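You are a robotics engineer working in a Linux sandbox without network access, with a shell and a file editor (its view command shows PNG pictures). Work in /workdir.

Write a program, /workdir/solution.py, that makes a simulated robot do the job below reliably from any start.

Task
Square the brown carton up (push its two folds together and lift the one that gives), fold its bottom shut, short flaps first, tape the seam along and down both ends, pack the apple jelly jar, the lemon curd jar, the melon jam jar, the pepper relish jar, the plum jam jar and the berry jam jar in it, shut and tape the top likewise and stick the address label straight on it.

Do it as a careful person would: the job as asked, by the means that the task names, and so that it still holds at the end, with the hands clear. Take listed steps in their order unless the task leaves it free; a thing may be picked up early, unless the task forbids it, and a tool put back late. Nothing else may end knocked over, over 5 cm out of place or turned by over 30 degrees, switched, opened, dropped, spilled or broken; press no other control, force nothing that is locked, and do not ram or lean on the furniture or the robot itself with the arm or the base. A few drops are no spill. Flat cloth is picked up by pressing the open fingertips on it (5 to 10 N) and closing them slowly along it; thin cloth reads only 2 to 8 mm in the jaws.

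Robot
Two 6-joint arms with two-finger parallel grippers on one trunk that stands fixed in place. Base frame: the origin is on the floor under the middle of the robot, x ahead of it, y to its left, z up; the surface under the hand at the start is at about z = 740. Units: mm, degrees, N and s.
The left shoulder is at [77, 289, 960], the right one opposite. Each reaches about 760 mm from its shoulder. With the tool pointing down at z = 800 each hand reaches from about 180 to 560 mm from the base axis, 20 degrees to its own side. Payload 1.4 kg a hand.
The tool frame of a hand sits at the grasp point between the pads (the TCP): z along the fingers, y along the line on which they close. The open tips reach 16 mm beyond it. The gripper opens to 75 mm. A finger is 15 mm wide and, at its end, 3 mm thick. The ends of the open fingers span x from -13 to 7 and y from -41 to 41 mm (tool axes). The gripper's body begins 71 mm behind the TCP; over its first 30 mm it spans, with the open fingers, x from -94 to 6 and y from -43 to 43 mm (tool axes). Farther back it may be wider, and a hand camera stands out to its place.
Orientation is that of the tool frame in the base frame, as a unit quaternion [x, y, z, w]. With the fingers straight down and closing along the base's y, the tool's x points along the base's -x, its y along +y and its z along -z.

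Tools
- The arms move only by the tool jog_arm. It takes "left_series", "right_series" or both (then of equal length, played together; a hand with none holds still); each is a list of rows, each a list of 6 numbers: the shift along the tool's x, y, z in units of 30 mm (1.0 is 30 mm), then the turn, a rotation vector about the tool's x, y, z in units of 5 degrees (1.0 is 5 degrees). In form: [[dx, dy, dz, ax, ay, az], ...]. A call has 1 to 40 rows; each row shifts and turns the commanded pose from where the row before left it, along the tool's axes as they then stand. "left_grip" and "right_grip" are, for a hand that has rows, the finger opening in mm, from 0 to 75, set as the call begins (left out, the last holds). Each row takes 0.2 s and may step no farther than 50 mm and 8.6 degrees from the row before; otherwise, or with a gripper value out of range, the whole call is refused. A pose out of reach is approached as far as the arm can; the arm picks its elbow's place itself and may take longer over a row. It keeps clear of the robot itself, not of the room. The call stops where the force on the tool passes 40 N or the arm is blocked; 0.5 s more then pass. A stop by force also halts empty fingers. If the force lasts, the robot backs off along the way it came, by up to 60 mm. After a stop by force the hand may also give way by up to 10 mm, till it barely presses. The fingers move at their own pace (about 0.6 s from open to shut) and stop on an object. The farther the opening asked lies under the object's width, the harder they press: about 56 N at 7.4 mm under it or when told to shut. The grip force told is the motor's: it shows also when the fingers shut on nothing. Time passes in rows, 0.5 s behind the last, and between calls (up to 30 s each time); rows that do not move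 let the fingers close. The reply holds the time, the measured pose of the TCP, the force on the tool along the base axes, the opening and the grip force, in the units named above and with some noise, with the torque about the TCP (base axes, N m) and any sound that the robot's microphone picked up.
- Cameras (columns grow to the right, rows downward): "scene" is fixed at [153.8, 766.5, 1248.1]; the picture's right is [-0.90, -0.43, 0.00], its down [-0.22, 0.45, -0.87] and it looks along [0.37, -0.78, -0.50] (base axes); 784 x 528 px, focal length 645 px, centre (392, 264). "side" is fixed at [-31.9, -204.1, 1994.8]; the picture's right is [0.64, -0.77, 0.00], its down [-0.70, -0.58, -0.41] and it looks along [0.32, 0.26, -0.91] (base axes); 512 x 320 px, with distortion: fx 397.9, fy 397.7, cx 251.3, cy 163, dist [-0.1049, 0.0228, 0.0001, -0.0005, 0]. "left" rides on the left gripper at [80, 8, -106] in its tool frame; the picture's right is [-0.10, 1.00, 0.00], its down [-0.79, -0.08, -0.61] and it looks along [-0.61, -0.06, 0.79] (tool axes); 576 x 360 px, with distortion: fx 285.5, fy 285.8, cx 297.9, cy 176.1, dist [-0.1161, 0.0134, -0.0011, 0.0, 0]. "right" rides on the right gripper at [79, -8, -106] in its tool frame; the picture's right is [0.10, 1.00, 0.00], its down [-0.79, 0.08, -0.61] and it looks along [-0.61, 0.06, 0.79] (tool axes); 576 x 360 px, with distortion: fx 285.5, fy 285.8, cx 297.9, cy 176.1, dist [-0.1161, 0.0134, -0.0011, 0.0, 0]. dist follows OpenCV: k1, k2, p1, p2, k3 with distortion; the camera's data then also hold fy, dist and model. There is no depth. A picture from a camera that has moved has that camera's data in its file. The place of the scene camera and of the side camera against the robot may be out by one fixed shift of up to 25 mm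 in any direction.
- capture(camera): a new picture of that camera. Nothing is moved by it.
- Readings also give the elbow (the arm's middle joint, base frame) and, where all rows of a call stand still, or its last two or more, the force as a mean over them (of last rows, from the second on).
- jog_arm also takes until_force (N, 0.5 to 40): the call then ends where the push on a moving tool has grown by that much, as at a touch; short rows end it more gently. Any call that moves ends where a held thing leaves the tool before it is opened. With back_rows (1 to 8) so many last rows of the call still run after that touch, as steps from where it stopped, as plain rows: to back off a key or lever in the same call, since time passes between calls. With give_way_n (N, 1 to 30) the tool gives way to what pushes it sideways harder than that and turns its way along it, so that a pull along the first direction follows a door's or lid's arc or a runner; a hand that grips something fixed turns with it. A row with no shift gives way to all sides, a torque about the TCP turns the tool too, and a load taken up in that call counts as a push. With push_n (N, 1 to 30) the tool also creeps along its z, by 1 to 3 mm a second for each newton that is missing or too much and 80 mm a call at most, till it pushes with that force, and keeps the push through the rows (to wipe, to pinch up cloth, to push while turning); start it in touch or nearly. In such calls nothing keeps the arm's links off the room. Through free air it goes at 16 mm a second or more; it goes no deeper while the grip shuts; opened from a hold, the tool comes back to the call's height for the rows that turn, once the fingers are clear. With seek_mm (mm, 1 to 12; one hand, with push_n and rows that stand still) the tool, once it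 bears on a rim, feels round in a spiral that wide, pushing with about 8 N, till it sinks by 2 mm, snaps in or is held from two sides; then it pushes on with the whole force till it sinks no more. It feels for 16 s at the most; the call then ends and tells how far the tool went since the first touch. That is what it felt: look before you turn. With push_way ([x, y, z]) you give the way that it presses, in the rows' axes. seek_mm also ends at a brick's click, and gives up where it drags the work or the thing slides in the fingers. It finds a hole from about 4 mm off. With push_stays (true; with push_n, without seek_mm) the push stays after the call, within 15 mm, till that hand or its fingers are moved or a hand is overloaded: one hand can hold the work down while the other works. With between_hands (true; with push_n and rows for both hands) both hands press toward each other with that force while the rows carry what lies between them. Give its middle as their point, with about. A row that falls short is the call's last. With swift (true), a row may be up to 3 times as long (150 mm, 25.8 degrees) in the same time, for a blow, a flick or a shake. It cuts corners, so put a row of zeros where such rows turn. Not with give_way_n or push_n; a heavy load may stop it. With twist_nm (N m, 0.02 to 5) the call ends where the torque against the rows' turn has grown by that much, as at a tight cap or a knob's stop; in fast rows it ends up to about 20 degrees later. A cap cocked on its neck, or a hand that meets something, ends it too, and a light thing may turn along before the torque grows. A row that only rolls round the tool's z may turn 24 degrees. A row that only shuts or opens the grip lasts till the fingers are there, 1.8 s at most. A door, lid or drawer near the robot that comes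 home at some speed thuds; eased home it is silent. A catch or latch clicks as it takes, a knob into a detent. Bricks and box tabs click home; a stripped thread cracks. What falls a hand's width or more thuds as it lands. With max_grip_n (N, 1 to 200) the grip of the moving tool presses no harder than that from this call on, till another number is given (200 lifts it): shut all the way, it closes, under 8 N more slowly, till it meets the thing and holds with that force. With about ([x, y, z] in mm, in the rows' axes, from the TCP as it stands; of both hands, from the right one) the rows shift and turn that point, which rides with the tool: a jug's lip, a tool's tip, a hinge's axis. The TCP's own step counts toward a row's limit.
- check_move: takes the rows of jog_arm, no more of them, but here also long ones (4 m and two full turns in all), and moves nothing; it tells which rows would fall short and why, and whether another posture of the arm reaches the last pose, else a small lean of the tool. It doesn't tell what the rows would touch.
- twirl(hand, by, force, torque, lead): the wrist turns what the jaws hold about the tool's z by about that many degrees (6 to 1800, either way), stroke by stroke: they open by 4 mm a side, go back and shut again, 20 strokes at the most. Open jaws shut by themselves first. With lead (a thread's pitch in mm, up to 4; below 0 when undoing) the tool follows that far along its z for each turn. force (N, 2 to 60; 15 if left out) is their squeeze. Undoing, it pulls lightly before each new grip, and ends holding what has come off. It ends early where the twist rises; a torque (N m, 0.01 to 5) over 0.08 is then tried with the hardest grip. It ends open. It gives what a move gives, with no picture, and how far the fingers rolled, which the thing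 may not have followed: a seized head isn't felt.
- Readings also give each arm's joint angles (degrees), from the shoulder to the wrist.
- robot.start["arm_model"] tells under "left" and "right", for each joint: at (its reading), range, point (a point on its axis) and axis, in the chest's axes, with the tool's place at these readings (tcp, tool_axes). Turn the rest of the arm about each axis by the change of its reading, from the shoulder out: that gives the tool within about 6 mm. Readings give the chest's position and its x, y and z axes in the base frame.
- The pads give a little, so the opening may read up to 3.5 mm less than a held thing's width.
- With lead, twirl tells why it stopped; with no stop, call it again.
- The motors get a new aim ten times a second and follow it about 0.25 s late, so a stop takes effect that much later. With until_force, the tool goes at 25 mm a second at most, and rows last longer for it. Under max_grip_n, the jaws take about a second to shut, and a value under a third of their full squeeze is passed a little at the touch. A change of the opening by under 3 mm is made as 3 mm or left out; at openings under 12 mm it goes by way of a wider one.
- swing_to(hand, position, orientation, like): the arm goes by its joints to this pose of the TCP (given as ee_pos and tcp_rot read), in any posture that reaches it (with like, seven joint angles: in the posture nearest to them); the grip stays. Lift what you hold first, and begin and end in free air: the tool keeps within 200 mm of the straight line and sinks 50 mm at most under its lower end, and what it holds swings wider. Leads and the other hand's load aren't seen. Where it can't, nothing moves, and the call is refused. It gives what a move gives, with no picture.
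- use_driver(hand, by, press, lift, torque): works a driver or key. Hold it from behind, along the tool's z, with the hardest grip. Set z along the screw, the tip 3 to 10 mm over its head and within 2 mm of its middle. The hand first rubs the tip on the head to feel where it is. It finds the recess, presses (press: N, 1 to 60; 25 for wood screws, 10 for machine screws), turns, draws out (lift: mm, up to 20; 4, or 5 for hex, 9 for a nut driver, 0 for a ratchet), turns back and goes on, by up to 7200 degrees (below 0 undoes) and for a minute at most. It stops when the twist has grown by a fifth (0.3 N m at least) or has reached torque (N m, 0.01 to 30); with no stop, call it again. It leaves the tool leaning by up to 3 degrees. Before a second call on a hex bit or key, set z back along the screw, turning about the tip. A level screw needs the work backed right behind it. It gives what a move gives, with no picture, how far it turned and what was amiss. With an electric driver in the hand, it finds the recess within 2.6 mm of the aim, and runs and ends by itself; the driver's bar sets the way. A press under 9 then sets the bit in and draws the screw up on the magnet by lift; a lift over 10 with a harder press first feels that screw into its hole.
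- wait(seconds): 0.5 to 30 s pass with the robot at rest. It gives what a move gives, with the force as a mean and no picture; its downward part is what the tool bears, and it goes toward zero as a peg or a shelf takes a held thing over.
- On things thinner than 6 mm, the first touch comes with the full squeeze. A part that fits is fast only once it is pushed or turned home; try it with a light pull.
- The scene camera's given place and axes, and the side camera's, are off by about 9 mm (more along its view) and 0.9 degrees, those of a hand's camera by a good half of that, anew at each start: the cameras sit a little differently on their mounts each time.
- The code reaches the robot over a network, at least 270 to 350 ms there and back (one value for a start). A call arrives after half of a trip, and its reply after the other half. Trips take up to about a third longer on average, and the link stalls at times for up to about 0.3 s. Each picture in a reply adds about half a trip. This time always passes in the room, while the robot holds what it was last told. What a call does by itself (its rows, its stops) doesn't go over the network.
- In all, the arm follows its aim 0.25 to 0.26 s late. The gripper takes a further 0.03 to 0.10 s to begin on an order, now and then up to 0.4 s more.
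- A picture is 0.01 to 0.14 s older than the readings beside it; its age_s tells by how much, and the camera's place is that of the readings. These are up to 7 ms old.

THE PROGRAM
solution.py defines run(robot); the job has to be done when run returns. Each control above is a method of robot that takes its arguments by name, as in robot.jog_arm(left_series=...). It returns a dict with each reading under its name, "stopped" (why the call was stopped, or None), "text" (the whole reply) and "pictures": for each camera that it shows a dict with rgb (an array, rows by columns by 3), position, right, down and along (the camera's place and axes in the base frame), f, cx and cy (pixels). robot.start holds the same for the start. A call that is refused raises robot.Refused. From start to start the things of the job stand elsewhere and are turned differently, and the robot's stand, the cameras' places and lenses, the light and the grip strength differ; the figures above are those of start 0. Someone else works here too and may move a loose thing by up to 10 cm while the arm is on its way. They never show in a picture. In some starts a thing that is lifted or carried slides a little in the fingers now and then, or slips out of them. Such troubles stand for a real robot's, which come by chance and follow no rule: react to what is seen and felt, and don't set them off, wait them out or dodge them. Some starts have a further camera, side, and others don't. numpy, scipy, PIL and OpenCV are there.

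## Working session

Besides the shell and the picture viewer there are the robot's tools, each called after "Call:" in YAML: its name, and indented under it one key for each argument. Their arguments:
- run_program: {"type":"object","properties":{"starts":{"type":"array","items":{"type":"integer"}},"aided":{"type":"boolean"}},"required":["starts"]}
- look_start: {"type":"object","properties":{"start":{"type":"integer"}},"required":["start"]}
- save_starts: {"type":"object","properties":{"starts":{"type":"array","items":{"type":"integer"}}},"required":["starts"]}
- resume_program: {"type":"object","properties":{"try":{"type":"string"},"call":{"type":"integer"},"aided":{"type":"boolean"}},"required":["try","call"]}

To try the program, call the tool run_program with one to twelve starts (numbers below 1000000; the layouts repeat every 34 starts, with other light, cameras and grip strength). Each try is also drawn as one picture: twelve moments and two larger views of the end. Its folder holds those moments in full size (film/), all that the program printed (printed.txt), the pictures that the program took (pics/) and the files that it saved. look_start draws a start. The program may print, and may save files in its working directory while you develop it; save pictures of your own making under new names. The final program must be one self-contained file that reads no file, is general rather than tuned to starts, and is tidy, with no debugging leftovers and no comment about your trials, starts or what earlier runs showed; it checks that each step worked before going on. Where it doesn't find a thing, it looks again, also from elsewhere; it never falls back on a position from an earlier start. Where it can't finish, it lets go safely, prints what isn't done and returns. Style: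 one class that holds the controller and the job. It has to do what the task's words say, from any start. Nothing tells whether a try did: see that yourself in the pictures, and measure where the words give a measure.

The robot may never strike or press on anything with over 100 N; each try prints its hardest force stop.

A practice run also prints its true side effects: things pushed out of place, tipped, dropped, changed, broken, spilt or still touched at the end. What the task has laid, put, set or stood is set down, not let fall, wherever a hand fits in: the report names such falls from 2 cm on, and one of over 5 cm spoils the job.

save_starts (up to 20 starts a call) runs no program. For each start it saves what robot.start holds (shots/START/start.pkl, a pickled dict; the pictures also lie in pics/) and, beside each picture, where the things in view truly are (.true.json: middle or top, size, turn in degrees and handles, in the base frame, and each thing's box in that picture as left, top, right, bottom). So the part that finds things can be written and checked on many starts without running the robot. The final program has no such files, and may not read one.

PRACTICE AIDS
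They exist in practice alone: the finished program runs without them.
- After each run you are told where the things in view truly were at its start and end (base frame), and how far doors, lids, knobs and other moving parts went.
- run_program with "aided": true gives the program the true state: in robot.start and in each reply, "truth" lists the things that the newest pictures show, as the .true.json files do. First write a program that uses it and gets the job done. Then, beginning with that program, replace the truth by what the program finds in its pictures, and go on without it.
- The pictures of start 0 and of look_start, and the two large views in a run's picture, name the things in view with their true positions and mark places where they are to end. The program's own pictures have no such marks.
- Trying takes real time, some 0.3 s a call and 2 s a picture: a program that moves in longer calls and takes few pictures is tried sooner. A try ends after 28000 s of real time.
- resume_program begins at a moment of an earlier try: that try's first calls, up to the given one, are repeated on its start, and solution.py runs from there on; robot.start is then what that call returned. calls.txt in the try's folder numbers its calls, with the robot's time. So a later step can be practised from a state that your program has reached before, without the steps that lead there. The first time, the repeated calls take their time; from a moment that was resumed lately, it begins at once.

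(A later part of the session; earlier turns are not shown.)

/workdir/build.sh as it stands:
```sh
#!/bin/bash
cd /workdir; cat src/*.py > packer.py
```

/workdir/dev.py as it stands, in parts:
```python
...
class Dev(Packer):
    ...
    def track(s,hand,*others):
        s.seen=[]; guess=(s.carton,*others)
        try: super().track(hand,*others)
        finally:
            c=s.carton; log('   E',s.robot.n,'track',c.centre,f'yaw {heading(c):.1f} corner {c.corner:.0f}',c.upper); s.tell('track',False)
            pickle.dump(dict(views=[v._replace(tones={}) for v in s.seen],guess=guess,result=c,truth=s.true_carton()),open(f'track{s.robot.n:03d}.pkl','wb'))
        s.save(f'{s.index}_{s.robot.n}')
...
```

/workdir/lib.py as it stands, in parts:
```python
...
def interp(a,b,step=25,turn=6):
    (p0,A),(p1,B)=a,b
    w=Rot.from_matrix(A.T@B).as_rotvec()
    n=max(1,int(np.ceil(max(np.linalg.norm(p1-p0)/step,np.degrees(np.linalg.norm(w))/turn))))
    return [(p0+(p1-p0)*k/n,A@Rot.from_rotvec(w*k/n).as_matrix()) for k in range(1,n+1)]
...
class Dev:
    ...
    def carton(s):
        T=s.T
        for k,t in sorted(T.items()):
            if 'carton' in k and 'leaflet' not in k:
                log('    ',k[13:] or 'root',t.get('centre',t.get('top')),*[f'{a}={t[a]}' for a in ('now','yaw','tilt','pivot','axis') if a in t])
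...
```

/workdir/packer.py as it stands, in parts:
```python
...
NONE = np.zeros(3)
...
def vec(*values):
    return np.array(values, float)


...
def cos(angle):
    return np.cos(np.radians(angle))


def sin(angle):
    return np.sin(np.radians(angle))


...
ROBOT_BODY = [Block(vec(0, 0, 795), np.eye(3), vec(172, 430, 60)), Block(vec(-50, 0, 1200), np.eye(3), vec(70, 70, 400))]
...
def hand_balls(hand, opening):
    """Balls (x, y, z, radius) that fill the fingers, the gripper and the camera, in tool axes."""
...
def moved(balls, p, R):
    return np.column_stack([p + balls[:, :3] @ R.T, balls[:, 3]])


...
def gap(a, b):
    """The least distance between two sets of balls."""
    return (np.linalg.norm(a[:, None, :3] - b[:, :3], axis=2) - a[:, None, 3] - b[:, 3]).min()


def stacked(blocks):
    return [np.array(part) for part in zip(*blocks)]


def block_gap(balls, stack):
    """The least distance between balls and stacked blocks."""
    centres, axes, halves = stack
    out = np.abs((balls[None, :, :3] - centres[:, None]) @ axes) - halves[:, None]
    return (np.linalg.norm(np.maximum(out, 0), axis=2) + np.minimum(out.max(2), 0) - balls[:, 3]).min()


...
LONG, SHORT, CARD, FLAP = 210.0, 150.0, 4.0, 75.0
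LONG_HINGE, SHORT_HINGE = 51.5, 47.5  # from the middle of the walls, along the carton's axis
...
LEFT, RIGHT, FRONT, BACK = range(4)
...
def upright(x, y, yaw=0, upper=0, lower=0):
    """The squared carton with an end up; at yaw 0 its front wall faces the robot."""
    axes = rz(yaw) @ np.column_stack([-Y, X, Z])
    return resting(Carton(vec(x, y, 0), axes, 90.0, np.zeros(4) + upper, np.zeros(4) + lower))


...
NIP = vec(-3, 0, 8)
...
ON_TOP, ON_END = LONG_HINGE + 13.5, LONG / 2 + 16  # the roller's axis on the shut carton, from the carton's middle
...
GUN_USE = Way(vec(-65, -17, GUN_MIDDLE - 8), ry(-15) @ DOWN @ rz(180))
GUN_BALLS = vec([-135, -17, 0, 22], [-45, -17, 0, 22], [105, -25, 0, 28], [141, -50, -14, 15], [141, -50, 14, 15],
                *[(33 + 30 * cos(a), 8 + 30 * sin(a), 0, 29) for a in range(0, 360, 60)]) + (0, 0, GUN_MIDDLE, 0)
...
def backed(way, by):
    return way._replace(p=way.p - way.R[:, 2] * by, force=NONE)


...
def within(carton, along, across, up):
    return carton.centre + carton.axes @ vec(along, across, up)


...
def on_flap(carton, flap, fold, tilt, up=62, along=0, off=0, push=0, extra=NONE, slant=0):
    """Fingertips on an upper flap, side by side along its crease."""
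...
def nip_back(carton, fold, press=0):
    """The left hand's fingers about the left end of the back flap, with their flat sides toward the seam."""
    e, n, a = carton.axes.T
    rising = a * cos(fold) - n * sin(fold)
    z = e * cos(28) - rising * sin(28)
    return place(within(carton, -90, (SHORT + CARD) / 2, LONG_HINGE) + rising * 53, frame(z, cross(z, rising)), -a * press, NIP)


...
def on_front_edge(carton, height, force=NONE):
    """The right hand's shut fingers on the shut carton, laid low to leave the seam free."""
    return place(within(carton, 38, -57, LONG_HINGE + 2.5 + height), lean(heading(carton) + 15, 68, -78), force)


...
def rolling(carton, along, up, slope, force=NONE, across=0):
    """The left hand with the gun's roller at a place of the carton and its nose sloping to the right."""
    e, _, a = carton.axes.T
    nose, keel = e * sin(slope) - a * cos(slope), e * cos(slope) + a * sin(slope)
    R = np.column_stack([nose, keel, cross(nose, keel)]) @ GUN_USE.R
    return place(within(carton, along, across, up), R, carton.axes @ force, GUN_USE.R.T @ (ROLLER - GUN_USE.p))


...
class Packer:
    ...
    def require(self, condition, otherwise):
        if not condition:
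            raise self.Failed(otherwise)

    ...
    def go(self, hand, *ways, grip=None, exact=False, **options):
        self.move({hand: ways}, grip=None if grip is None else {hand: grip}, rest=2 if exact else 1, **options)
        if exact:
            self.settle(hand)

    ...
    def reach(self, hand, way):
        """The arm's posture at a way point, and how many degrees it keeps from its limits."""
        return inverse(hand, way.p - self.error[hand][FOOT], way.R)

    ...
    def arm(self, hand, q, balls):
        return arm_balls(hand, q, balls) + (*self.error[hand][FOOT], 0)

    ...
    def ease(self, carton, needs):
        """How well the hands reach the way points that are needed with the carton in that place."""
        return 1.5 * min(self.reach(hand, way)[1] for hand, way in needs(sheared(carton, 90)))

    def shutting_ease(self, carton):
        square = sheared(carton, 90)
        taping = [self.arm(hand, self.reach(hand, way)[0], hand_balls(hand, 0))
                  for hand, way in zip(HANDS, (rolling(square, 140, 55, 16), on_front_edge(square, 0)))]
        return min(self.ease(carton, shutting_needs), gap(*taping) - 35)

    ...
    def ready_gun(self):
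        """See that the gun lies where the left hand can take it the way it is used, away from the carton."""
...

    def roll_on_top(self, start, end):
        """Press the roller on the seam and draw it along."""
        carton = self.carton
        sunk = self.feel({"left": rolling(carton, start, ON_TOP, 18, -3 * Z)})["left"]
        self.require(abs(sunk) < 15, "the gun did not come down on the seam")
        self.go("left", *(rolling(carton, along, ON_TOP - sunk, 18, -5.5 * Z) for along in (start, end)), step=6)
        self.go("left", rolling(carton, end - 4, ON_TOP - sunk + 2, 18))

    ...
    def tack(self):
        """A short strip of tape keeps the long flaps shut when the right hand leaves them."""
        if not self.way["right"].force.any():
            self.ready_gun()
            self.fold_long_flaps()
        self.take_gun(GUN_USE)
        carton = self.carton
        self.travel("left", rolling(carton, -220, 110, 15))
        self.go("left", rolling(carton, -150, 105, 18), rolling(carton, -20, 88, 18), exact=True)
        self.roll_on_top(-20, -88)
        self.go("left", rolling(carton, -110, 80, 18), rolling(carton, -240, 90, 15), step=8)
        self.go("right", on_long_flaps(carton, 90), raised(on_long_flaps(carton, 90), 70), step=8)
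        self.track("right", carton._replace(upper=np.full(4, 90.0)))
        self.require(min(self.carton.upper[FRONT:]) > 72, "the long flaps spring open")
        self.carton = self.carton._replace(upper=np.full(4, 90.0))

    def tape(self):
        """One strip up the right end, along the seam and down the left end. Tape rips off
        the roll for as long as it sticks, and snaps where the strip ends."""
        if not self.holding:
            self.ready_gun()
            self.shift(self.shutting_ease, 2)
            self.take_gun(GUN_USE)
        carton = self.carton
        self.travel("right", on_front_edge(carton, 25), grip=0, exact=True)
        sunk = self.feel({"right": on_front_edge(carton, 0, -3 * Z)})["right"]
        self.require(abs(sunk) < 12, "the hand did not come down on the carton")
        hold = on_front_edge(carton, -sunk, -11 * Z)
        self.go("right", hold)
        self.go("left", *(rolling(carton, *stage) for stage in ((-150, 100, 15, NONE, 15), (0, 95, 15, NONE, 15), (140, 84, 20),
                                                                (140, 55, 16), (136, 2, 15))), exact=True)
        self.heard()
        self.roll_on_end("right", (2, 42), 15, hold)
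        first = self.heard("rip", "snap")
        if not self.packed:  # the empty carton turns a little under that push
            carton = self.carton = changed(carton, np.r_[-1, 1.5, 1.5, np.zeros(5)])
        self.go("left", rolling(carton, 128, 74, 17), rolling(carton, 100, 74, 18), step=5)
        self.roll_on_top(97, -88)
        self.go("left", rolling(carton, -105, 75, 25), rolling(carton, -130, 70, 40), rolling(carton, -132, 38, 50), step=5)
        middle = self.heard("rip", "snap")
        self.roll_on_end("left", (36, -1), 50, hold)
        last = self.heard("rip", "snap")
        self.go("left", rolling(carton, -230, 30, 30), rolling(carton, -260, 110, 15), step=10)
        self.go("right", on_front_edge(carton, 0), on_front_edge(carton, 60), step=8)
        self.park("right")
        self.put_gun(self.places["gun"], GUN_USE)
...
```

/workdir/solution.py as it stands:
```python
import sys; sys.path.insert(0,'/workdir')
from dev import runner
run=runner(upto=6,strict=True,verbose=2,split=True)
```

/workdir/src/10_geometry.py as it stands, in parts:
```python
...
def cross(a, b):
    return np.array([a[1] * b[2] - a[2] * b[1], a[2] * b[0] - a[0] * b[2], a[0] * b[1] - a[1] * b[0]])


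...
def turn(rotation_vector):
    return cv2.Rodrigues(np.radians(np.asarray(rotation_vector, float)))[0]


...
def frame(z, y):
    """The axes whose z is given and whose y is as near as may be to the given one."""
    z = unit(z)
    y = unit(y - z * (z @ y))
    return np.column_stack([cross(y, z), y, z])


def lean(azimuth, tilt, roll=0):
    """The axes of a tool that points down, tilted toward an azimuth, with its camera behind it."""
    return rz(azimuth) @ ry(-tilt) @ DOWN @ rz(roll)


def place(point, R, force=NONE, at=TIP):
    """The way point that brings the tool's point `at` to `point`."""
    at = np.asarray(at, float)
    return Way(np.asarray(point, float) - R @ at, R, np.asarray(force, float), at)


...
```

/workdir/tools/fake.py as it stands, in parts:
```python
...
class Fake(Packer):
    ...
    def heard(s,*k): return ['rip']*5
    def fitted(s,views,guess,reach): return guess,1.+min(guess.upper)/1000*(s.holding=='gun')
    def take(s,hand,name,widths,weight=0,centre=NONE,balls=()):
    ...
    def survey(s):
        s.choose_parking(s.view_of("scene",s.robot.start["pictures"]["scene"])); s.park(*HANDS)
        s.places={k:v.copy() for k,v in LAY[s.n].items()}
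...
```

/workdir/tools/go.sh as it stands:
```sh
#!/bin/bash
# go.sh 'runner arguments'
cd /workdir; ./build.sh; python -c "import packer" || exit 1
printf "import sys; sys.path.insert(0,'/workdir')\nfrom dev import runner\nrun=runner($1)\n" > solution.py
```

```bash
cd /workdir; python - <<'E'
import sys; sys.path.insert(0,'tools'); from sub import *
sub('70','''        self.roll_on_top(-20, -88)
        self.go("left", rolling(carton, -110, 80, 18), rolling(carton, -240, 90, 15), step=8)
''','''        self.heard()
        self.roll_on_top(-20, -88, 4)
        self.go("left", rolling(carton, -110, 80, 18), rolling(carton, -240, 90, 15), step=8)
        self.require(len(self.heard("rip")) > 1, "the tape does not stick")
''','''        self.track("right", carton._replace(upper=np.full(4, 90.0)))
        self.require(min(self.carton.upper[FRONT:]) > 72, "the long flaps spring open")
        self.carton = self.carton._replace(upper=np.full(4, 90.0))
''','''        self.carton = carton._replace(upper=np.full(4, 90.0))
''','''        if not self.holding:
            self.ready_gun()
''','''        if self.holding:
            self.track("right")
        else:
            self.ready_gun()
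''','def roll_on_top(self, start, end):','def roll_on_top(self, start, end, step):','for along in (start, end)), step=6)','for along in (start, end)), step=step)',
'self.roll_on_top(97, -88)','self.roll_on_top(97, -88, 5.5)')
sub('tools/fake.py','return guess,1.+min(guess.upper)/1000*(s.holding==\'gun\')','return guess,1.')
E
sleep 100; cat tmp/f_0.txt | cut -c1-250; cat > tmp/e1.py <<'E'
import sys,pickle; sys.path.insert(0,'/workdir'); sys.path.insert(0,'/workdir/tools')
from fake import *
d=Fake(0); d.survey(); d.places={'table edge':vec(200,0,0)}
for lower in (0,90):
  print('lower',lower)
  for x in range(360,471,20):
    row=[]
    for y in range(-60,101,20):
        c=upright(x,y,0,0,lower)
        r=1.5*min(d.reach('right',on_flap(c,FRONT,f,t,62,-30,0))[1] for f,t in ((0,35),(30,30.7),(65,25.6),(92,22)))
        row.append('%3d/%3d'%(d.shutting_ease(c),r))
    print(x,*row)
E
./build.sh; python tmp/e1.py
```

```text
0
cpu 69 calls 534 rows 5785 pics 76
   fold the top's long flaps: cpu 2 calls 30 {'reach': (-8, ['push:1925', 'fold_front_flap:1928'])} 
4
cpu 73 calls 545 rows 5806 pics 77
   fold the top's long flaps: cpu 2 calls 30 {'reach': (-2, ['push:1925', 'fold_front_flap:1928'])} 
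lower 0
360  11/ 46  16/ 43  15/ 41  12/ 37   8/ 34   3/ 29  -4/ 23 -21/ 14 -30/ -1
380  13/ 47  17/ 44  14/ 41  10/ 37   5/ 32   0/ 26 -11/ 18 -22/  8 -42/-17
400  14/ 45  15/ 42  12/ 37   8/ 33   2/ 27  -6/ 21 -18/ 12 -36/ -8 -56/-31
420  12/ 42  13/ 38   9/ 33   4/ 28  -3/ 23 -17/ 15 -32/  2 -50/-24 -70/-46
440   7/ 38  10/ 34   5/ 29  -2/ 23 -16/ 16 -29/  6 -47/-18 -66/-40 -85/-62
460  -2/ 33   5/ 29  -2/ 23 -15/ 17 -29/  8 -46/-14 -64/-35 -82/-56 -101/-78
lower 90
360 -23/ 60 -15/ 57  -9/ 53  -6/ 49   0/ 45   3/ 40   6/ 34   9/ 28  10/ 21
380 -23/ 57 -14/ 54  -7/ 50   0/ 46   6/ 42   9/ 37  11/ 31  14/ 24  11/ 15
400 -21/ 54 -13/ 51  -5/ 47   2/ 43   9/ 38  14/ 33  17/ 27  16/ 19   5/  8
420 -18/ 51 -10/ 47  -2/ 43   4/ 39  11/ 34  16/ 28  18/ 22   9/ 13 -13/ -9
440 -14/ 47  -6/ 43   0/ 39   7/ 35  13/ 29  18/ 23  11/ 15  -8/  2 -29/-25
460  -9/ 43  -2/ 39   4/ 35  10/ 30  16/ 24  12/ 17  -3/  6 -26/-19 -46/-42
```

```bash
cd /workdir; cat tmp/f_0.txt | cut -c1-250 | tail -8; cat > tmp/e1.py <<'E'
import sys,pickle; sys.path.insert(0,'/workdir'); sys.path.insert(0,'/workdir/tools')
from fake import *
d=Fake(0); d.survey(); d.places={'table edge':vec(200,0,0)}
for x,y in ((400,40),(420,30),(400,60)):
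    c=upright(x,y,0,0,90)
    for st in ((0,1),(8,3),(18,5.5),(42,6.5),(65,8),(80,8),(92,9),(40,0,25)):
        f,push,off=(*st,0)[:3]
        w=on_flap(c,FRONT,f,np.interp(f,(0,90),(35,22)),62,-30,off,push); q,m=d.reach('right',w); print(x,y,st,q,round(m))
    print(d.reach('left',nip_back(c,86)))
E
python tmp/e1.py | head -9; sed -n 1920,1930p packer.py; python tools/fake.py -v u16 0 | cut -c1-200 | tail -8
```

```text
cpu 73 calls 545 rows 5806 pics 77
   fold the top's long flaps: cpu 2 calls 30 {'reach': (-2, ['push:1925', 'fold_front_flap:1928'])} 
21
cpu 55 calls 523 rows 5753 pics 74
   move the jars aside: cpu 6 calls 78 {'label': (2, ['pick_jar:1600', 'clear_table:1641']), 'leaflet': (1, ['pick_jar:1600', 'clear_table:1641'])} 
   stand the carton up: cpu 5 calls 13 {'body': (1, ['stand_up:1849'])} 
   fold the bottom's long flaps: cpu 1 calls 30 {'reach': (1, ['push:1925', 'fold_front_flap:1928'])} 
   fold the top's long flaps: cpu 1 calls 30 {'reach': (-10, ['push:1925', 'fold_front_flap:1928'])} 
400 40 (0, 1) [ 63.  28.  86.  49. 121.  59.] 31
400 40 (8, 3) [ 62.  29.  84.  49. 119.  57.] 30
400 40 (18, 5.5) [ 60.  31.  81.  50. 118.  56.] 29
400 40 (42, 6.5) [ 56.  35.  75.  52. 114.  53.] 26
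400 40 (65, 8) [ 53.  40.  71.  53. 110.  51.] 24
400 40 (80, 8) [ 52.  43.  69.  53. 108.  50.] 22
400 40 (92, 9) [ 51.  45.  68.  53. 107.  49.] 22
400 40 (40, 0, 25) [ 59.  32.  76.  55. 115.  55.] 26
(array([ -1.,  56., 137., -98.,  27.,  90.]), np.float64(-10.078048084081558))

        def push(*stages, more=1.0):
            """Harder pushes come with a pull that squares the carton, which frees the short flaps' edges."""
            ways = [pushing(*stage) for stage in stages]
            ways = [way._replace(force=way.force * more + e * (more - 1) * 4) for way in ways]
            self.move({"right": ways, "left": [hold._replace(force=hold.force - 0.8 * way.force * (1, 1, 0)) for way in ways]}, step=6)
            return self.miss("right") @ n > -17 and self.miss("right")[2] < 10
        for more in (1, 1.4, 1.9):
            if push((0, 1), (8, 3), (18, 5.5), (30, 7), (42, 6.5), more=more) and push((65, 8), (80, 8), (92, 9)):
                break
            push((30, 0, 12), (5, 0, 15))
   tack the bottom: cpu 0 calls 13 {} carton [395. -40. 866.]
   tape the bottom: cpu 1 calls 30 {} carton [394. -38. 866.]
   tip the carton over: cpu 8 calls 20 {} carton [400.   0. 819.]
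   set the carton upright: cpu 9 calls 9 {} carton [380. -20. 794.]
   pack the jars: cpu 8 calls 114 {} carton [380. -20. 794.]
   fold the top's right flap: cpu 3 calls 18 {} carton [415.  50. 794.]
   fold the top's left flap: cpu 1 calls 16 {} carton [415.  50. 794.]
   fold the top's long flaps: cpu 2 calls 30 {'reach': (-8, ['push:1925', 'fold_front_flap:1928'])} carton [415.  50. 794.]
```

```bash
cd /workdir; cat > tmp/e1.py <<'E'
import sys,pickle; sys.path.insert(0,'/workdir'); sys.path.insert(0,'/workdir/tools')
from fake import *
d=Fake(0); d.survey(); d.places={'table edge':vec(200,0,0)}
def g(c,hold):
    l=[rolling(c,140,55,16),rolling(c,140,84,20),rolling(c,136,2,15)]
    return min(gap(d.arm('left',d.reach('left',w)[0],hand_balls('left',0)),d.arm('right',d.reach('right',hold)[0],hand_balls('right',0))) for w in l)
for lower in (0,90):
  print('lower',lower,'ease/nip86/gap')
  for x in range(360,471,20):
    row=[]
    for y in range(-60,81,20):
        c=upright(x,y,0,0,lower)
        row.append('%3d/%3d/%3d'%(d.ease(c,shutting_needs),1.5*d.reach('left',nip_back(c,86))[1],g(c,on_front_edge(c,0))))
    print(x,*row)
c=upright(420,-10,0,0,90)
for along,az,tilt,roll in product((38,60),(15,25,35),(68,60,76),(-78,-65,-90)):
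    h=place(within(c,along,-57,LONG_HINGE+2.5),lean(az,tilt,roll)); q,m=d.reach('right',h)
    hb=d.arm('right',q,hand_balls('right',0))
    gg=min(gap(d.arm('left',d.reach('left',w)[0],np.vstack([hand_balls('left',22),moved(GUN_BALLS,-GUN_USE.R.T@GUN_USE.p,GUN_USE.R.T)])),hb) for w in [rolling(c,a,ON_TOP,18) for a in range(-80,101,20)]+[rolling(c,ON_END,2,15)])
    print(along,az,tilt,roll,q,round(m),'gap',round(g(c,h)),'gun',round(gg),'body',round(block_gap(hb[:-3],stacked(ROBOT_BODY))))
E
python tmp/e1.py
```

```text
lower 0 ease/nip86/gap
360  11/ -3/ 37  16/ -4/ 37  15/ -5/ 37  12/ -5/ 37   8/ -5/ 37   3/ -4/ 37  -4/ -2/ 37 -21/  0/ 37
380  13/  2/ 37  17/  0/ 37  14/  0/ 37  10/  0/ 37   5/  0/ 37   0/  0/ 37 -11/  2/ 37 -22/  4/ 37
400  14/  7/ 37  15/  6/ 37  12/  5/ 37   8/  5/ 37   2/  5/ 37  -6/  6/ 37 -18/  7/ 37 -36/  9/ 37
420  12/ 11/ 37  13/ 11/ 37   9/ 10/ 37   4/ 10/ 37  -3/ 10/ 37 -17/ 11/ 37 -32/ 12/ 37 -50/ 14/ 37
440   7/ 16/ 37  10/ 15/ 37   5/ 15/ 37  -2/ 15/ 37 -16/ 15/ 37 -29/ 16/ 37 -47/ 17/ 37 -66/ 18/ 37
460  -2/ 21/ 37   5/ 20/ 37  -2/ 20/ 37 -15/ 20/ 37 -29/ 20/ 37 -46/ 21/ 37 -64/ 22/ 37 -82/ 23/ 37
lower 90 ease/nip86/gap
360 -13/-26/ 11 -12/-27/ 19  -9/-29/ 25  -6/-29/ 29   0/-30/ 32   3/-29/ 35   6/-27/ 37   9/-25/ 37
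380  -5/-19/ 11  -4/-20/ 20  -2/-22/ 27   0/-22/ 30   6/-22/ 33   9/-21/ 36  11/-20/ 37  14/-18/ 37
400   0/-12/ 13   1/-14/ 21   3/-15/ 29   7/-15/ 32  11/-15/ 35  14/-15/ 37  17/-13/ 37  16/-11/ 37
420   7/ -6/ 16   8/ -8/ 24  10/ -8/ 31  13/ -9/ 34  17/ -9/ 37  21/ -8/ 37  18/ -7/ 37   9/ -5/ 37
440  13/  0/ 20  14/ -1/ 28  16/ -2/ 33  19/ -2/ 36  23/ -2/ 37  19/ -2/ 37  11/ -1/ 37  -8/  0/ 37
460  17/  5/ 25  20/  4/ 32  22/  3/ 35  24/  3/ 37  19/  3/ 37  12/  3/ 37  -3/  4/ 37 -26/  6/ 37
38 15 68 -78 [ 62.  25. 149. -54. 133. -56.] 26 gap 33 gun 27 body 37
38 15 68 -65 [ 61.  23. 149. -52. 132. -44.] 26 gap 33 gun 22 body 46
38 15 68 -90 [ 62.  27. 149. -56. 133. -68.] 26 gap 21 gun 27 body 29
38 15 60 -78 [ 60.  19. 145. -34. 128. -51.] 30 gap 20 gun 18 body 62
38 15 60 -65 [ 59.  17. 144. -32. 127. -39.] 31 gap 28 gun 10 body 71
38 15 60 -90 [ 61.  20. 145. -36. 128. -63.] 30 gap 4 gun 14 body 53
38 15 76 -78 [ 63.  35. 151. -76. 136. -63.] 12 gap 8 gun 17 body 13
38 15 76 -65 [ 63.  33. 151. -74. 136. -50.] 14 gap 13 gun 26 body 22
38 15 76 -90 [ 64.  38. 151. -78. 137. -75.] 10 gap 1 gun 8 body 4
38 25 68 -78 [ 58.  24. 155. -64. 120. -64.] 20 gap 26 gun 16 body 38
38 25 68 -65 [ 57.  22. 155. -61. 120. -52.] 20 gap 22 gun 12 body 48
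38 25 68 -90 [ 59.  27. 156. -67. 121. -76.] 19 gap 24 gun 21 body 30
38 25 60 -78 [ 57.  16. 151. -43. 117. -61.] 24 gap 15 gun 10 body 62
38 25 60 -65 [ 56.  14. 150. -41. 116. -48.] 25 gap 17 gun 5 body 72
38 25 60 -90 [ 57.  18. 152. -46. 118. -72.] 23 gap 5 gun 12 body 52
38 25 76 -78 [ 59.  36. 157. -86. 123. -69.] 2 gap 1 gun 11 body 14
38 25 76 -65 [ 58.  33. 157. -84. 122. -56.] 4 gap 11 gun 22 body 23
38 25 76 -90 [ 60.  39. 157. -89. 124. -80.] -1 gap -8 gun 1 body 6
38 35 68 -78 [ 53.  24. 160. -71. 106. -71.] 15 gap 16 gun 8 body 42
38 35 68 -65 [ 52.  21. 160. -68. 106. -59.] 15 gap 13 gun 5 body 51
38 35 68 -90 [ 53.  27. 160. -74. 107. -83.] 14 gap 20 gun 12 body 34
38 35 60 -78 [ 52.  14. 156. -49. 105. -69.] 19 gap 5 gun 1 body 59
38 35 60 -65 [ 51.  13. 155. -46. 104. -57.] 20 gap 8 gun -2 body 68
38 35 60 -90 [ 52.  16. 157. -52. 105. -81.] 18 gap 3 gun 5 body 50
38 35 76 -78 [ 53.  37. 161. -94. 108. -73.] -6 gap -4 gun 8 body 16
38 35 76 -65 [ 53.  34. 162. -91. 107. -61.] -3 gap 9 gun 17 body 24
38 35 76 -90 [ 54.  41. 161. -97. 108. -85.] -9 gap -15 gun -3 body 7
60 15 68 -78 [ 60.  24. 154. -58. 131. -58.] 21 gap 22 gun 13 body 37
60 15 68 -65 [ 59.  21. 154. -56. 130. -45.] 21 gap 18 gun 10 body 46
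60 15 68 -90 [ 60.  26. 154. -60. 131. -69.] 21 gap 27 gun 18 body 29
60 15 60 -78 [ 58.  16. 149. -37. 126. -53.] 26 gap 14 gun 4 body 62
60 15 60 -65 [ 57.  14. 149. -35. 125. -41.] 26 gap 10 gun -1 body 71
60 15 60 -90 [ 59.  18. 150. -39. 127. -65.] 25 gap 17 gun 8 body 53
60 15 76 -78 [ 61.  35. 156. -81. 134. -64.] 7 gap 8 gun 16 body 13
60 15 76 -65 [ 60.  32. 156. -78. 134. -51.] 10 gap 14 gun 22 body 22
60 15 76 -90 [ 61.  38. 155. -83. 135. -76.] 5 gap -2 gun 7 body 4
60 25 68 -78 [ 55.  23. 160. -68. 118. -66.] 15 gap 12 gun 6 body 38
60 25 68 -65 [ 54.  20. 159. -65. 117. -53.] 16 gap 9 gun 4 body 48
60 25 68 -90 [ 56.  26. 160. -71. 118. -77.] 15 gap 17 gun 10 body 30
60 25 60 -78 [ 54.  14. 155. -46. 115. -63.] 20 gap 5 gun -4 body 62
60 25 60 -65 [ 53.  12. 155. -43. 114. -50.] 20 gap 0 gun -7 body 68
60 25 60 -90 [ 55.  16. 156. -49. 115. -74.] 19 gap 9 gun 0 body 52
60 25 76 -78 [ 56.  36. 161. -91. 120. -70.] -3 gap -1 gun 10 body 14
60 25 76 -65 [ 56.  33. 162. -89. 120. -57.] -1 gap 12 gun 18 body 23
60 25 76 -90 [ 57.  40. 161. -94. 121. -81.] -6 gap -11 gun -1 body 6
60 35 68 -78 [ 49.  23. 164. -75. 103. -73.] 11 gap 6 gun 3 body 35
60 35 68 -65 [ 48.  20. 163. -71. 102. -60.] 12 gap 3 gun -1 body 37
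60 35 68 -90 [ 50.  27. 164. -78. 104. -84.] 10 gap 9 gun 6 body 32
60 35 60 -78 [ 49.  12. 160. -51. 102. -71.] 15 gap -3 gun -8 body 49
60 35 60 -65 [ 48.  10. 159. -48. 101. -59.] 16 gap -5 gun -9 body 52
60 35 60 -90 [ 49.  14. 161. -55. 102. -83.] 14 gap 0 gun -6 body 46
60 35 76 -78 [ 50.  38. 165. -99. 104. -74.] -11 gap -4 gun 4 body 15
60 35 76 -65 [ 49.  34. 165. -96. 104. -62.] -8 gap 7 gun 10 body 24
60 35 76 -90 [  50.   42.  165. -103.  105.  -86.] -15 gap -15 gun -6 body 7
```

```bash
cd /workdir; cat > tmp/e1.py <<'E'
import sys,pickle; sys.path.insert(0,'/workdir'); sys.path.insert(0,'/workdir/tools')
from fake import *
d=Fake(0); d.survey(); d.places={'table edge':vec(200,0,0)}
def nb(carton, fold, ang, dip=0):
    e, n, a = carton.axes.T
    rising = a * cos(fold) - n * sin(fold)
    z = e * cos(ang) - rising * sin(ang)
    return place(within(carton, -90, (SHORT + CARD) / 2, LONG_HINGE) + rising * 53, turn(n*dip*sin(fold))@frame(z, cross(z, rising)), NONE, NIP)
for lower,pts in ((0,((380,-40),(420,-40),(400,0),(450,-50))),(90,((400,20),(400,50),(420,30),(440,20),(455,10)))):
  for x,y in pts:
    c=upright(x,y,0,0,lower); print(lower,x,y)
    for ang in (5,12,20,28):
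        print('   ',ang,[round(d.reach('left',w)[1]) for w in (backed(nb(c,6,ang),45),nb(c,6,ang),nb(c,40,ang),nb(c,75,ang),backed(nb(c,75,ang),50),nb(c,86,ang))],d.reach('left',nb(c,86,ang))[0],d.reach('left',nb(c,86,ang,6))[0],d.reach('left',nb(c,6,ang))[0])
E
python tmp/e1.py; for s in 2 4 10 20; do grep "fold_long_flaps:18[78][0-9] l\|push:1865" runs/119_start$s/log.txt | tail -5 | sed 's/ op [0-9.]*//g; s/  */ /g; s/.* l \[/l [/' | tr '\n' ' '; echo; done
```

```text
0 380 -40
    5 [-9, -32, -7, 14, 7, 9] [ 11.  43. 127. -79.  16.  93.] [ 11.  35. 126. -49.  17.  73.] [ 10.  36. 119. -41.  12. 150.]
    12 [10, -11, 4, 16, 14, 7] [ 12.  41. 132. -81.  24.  92.] [ 12.  33. 132. -59.  25.  78.] [ 10.  31. 113.  -8.  17. 129.]
    20 [16, 1, 9, 17, 18, 4] [ 13.  38. 139. -84.  33.  92.] [ 13.  31. 139. -66.  34.  81.] [ 11.  28. 108.  12.  23. 117.]
    28 [17, 6, 12, 16, 16, 1] [ 14.  36. 144. -87.  42.  91.] [ 15.  28. 144. -72.  43.  83.] [ 11.  26. 104.  24.  31. 112.]
0 420 -40
    5 [-6, -30, -6, 13, 6, 13] [ 10.  47. 116. -72.  15.  93.] [ 10.  40. 115. -42.  16.  71.] [ 10.  42. 107. -32.  11. 148.]
    12 [11, -8, 5, 20, 13, 14] [ 10.  44. 122. -74.  22.  92.] [ 11.  38. 122. -52.  23.  77.] [  9.  38. 101.   0.  16. 126.]
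    20 [17, 3, 11, 22, 22, 11] [ 11.  42. 129. -77.  31.  92.] [ 11.  35. 129. -60.  32.  80.] [ 10.  36.  95.  19.  23. 115.]
    28 [18, 8, 13, 22, 22, 7] [ 13.  39. 135. -81.  41.  91.] [ 13.  33. 135. -66.  42.  83.] [ 10.  35.  91.  31.  31. 110.]
0 400 0
    5 [3, -12, 4, 8, 1, 8] [  5.  44. 123. -75.  10.  92.] [  5.  35. 120. -33.  12.  61.] [  5.  37. 110. -12.   7. 130.]
    12 [10, 9, 13, 15, 7, 10] [  5.  42. 129. -78.  17.  91.] [  5.  33. 128. -49.  18.  72.] [  4.  35. 102.  18.  13. 109.]
    20 [18, 15, 18, 22, 16, 7] [  5.  39. 135. -81.  25.  91.] [  6.  31. 135. -60.  27.  77.] [  4.  33.  98.  30.  21. 103.]
    28 [26, 17, 19, 21, 23, 3] [  7.  37. 141. -85.  35.  91.] [  7.  29. 141. -68.  36.  81.] [  5.  31.  96.  38.  29. 101.]
0 450 -50
    5 [-12, -31, -7, 14, 7, 14] [ 11.  51. 107. -67.  16.  93.] [ 11.  44. 106. -38.  17.  72.] [ 10.  47.  97. -29.  12. 149.]
    12 [8, -10, 4, 21, 14, 19] [ 11.  48. 113. -69.  23.  92.] [ 11.  42. 113. -48.  24.  77.] [ 10.  44.  91.   3.  16. 128.]
    20 [14, 2, 10, 22, 23, 16] [ 12.  45. 120. -72.  32.  92.] [ 12.  39. 120. -56.  33.  81.] [ 10.  42.  85.  22.  23. 116.]
    28 [16, 7, 12, 23, 25, 13] [ 13.  42. 126. -75.  41.  91.] [ 13.  36. 126. -62.  42.  83.] [ 11.  41.  80.  34.  31. 111.]
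90 400 20
    5 [4, 3, 4, 5, -1, 3] [  2.  60. 118. -85.   7.  91.] [  2.  48. 118. -33.   9.  52.] [  2.  49. 104.   2.   5. 109.]
    12 [10, 10, 11, 12, 4, -1] [  2.  58. 124. -89.  14.  91.] [  2.  48. 126. -58.  15.  67.] [  2.  47. 100.  20.  12.  97.]
    20 [18, 18, 19, 10, 12, -5] [  2.  57. 131. -93.  22.  90.] [  2.  48. 133. -73.  23.  75.] [  2.  43. 100.  26.  20.  95.]
    28 [26, 23, 24, 6, 9, -11] [  3.  56. 136. -99.  31.  90.] [  3.  48. 139. -83.  32.  79.] [  2.  40. 100.  30.  28.  95.]
90 400 50
    5 [-14, 3, 2, 1, -23, 0] [ -3.  58. 119. -79.   2.  86.] [ -2.  47. 111.  -0.   7.  26.] [-2. 58. 85. 58.  5. 63.]
    12 [12, 10, 8, 7, 1, 1] [ -3.  57. 124. -87.   9.  89.] [ -3.  46. 125. -45.  11.  57.] [-3. 51. 92. 44. 12. 77.]
    20 [19, 18, 16, 14, 8, -4] [ -3.  56. 131. -92.  17.  89.] [ -3.  47. 133. -67.  19.  70.] [-2. 46. 95. 40. 20. 83.]
    28 [26, 26, 25, 9, 16, -10] [ -2.  55. 137. -98.  26.  90.] [ -2.  47. 139. -80.  27.  76.] [-2. 41. 96. 40. 28. 86.]
90 420 30
    5 [-4, 3, 3, 3, -5, 3] [  0.  61. 113. -80.   5.  90.] [  0.  50. 110. -21.   8.  45.] [ 0. 54. 92. 24.  5. 94.]
    12 [11, 10, 10, 10, 3, 4] [  0.  59. 119. -84.  12.  90.] [  0.  49. 120. -51.  14.  65.] [ 0. 51. 91. 31. 12. 91.]
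    20 [18, 18, 18, 15, 11, -1] [  0.  57. 126. -89.  20.  90.] [  1.  49. 128. -67.  22.  74.] [ 0. 48. 92. 34. 20. 91.]
    28 [26, 26, 26, 11, 14, -6] [  1.  56. 132. -94.  29.  90.] [  1.  48. 134. -78.  30.  78.] [ 1. 44. 92. 36. 28. 92.]
90 440 20
    5 [2, 3, 4, 5, -1, 5] [  2.  63. 107. -77.   7.  91.] [  2.  52. 106. -25.   9.  51.] [  2.  56.  90.  11.   5. 107.]
    12 [10, 10, 11, 11, 5, 7] [  2.  60. 114. -81.  14.  90.] [  2.  52. 115. -50.  15.  67.] [ 1. 54. 86. 27. 12. 97.]
    20 [18, 18, 19, 17, 13, 3] [  2.  58. 121. -85.  22.  90.] [  2.  51. 123. -65.  23.  75.] [ 2. 51. 86. 33. 20. 94.]
    28 [26, 23, 24, 14, 16, -2] [  3.  57. 127. -90.  31.  90.] [  3.  50. 129. -75.  32.  79.] [ 2. 47. 86. 37. 28. 95.]
90 455 10
    5 [3, 0, 5, 6, 0, 6] [  3.  64. 103. -74.   8.  91.] [  3.  55. 102. -28.  10.  56.] [  3.  57.  89.   1.   6. 118.]
    12 [10, 11, 12, 13, 6, 10] [  3.  62. 109. -78.  15.  91.] [  3.  53. 111. -50.  16.  69.] [  3.  56.  83.  24.  13. 102.]
    20 [18, 18, 20, 19, 14, 6] [  3.  59. 116. -82.  23.  91.] [  3.  52. 118. -63.  24.  76.] [ 3. 53. 81. 32. 20. 98.]
    28 [26, 21, 22, 16, 17, 1] [  4.  57. 123. -87.  32.  91.] [  4.  51. 125. -73.  33.  80.] [ 3. 50. 81. 37. 29. 97.]
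l [417.3 52.8 925.7] miss [0.7 0.3 4. ] l [445.8 110. 850.5] miss [ 1.6 -1.2 1.8] l [446.4 109.9 850.5] miss [ 2.1 -1.3 1.8] l [446.2 109.7 850.5] miss [ 1.9 -1.5 1.9] l [446.3 109.8 850.7] miss [ 2. -1.4 2. ] 
l [425.4 47.5 924.6] miss [-2.6 -0.5 2.9] l [459.3 83.3 851.1] miss [-5. -0.5 2.4] l [460.2 83.1 852.3] miss [-4.1 -0.6 3.6] l [459.4 83.1 851.4] miss [-4.9 -0.6 2.7] l [459.5 83.1 851.5] miss [-4.8 -0.7 2.8] 
l [404.1 75. 922.5] miss [-2.7 0.2 0.8] l [433.1 119.3 849.2] miss [-0.1 -0.9 0.6] l [433.2 118.9 848.6] miss [ 0.1 -1.4 -0.1] l [433.1 118.8 848.4] miss [ 0. -1.5 -0.3] l [433.4 118.9 848.5] miss [ 0.3 -1.4 -0.2] 
l [403.7 71.1 926. ] miss [1.3 0.7 4.3] l [459.1 78.7 852.7] miss [-3.9 -0.1 4. ] l [459.9 78.5 853.5] miss [-3.2 -0.4 4.8] l [459.1 78.3 853. ] miss [-3.9 -0.6 4.3] l [459.4 78.3 853. ] miss [-3.7 -0.6 4.3] 
```

```bash
cd /workdir; cat tmp/f_0.txt | cut -c1-200 | tail -4; tools/go.sh "verbose=1,limit=3900,watch=(9,)"; cat solution.py
```

```text
   fold the top's long flaps: cpu 1 calls 30 {'reach': (-10, ['push:1925', 'fold_front_flap:1928'])} 
7
cpu 75 calls 534 rows 5738 pics 76
   fold the top's long flaps: cpu 3 calls 30 {'reach': (-2, ['push:1925', 'fold_front_flap:1928'])} 
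import sys; sys.path.insert(0,'/workdir')
from dev import runner
run=runner(verbose=1,limit=3900,watch=(9,))
```

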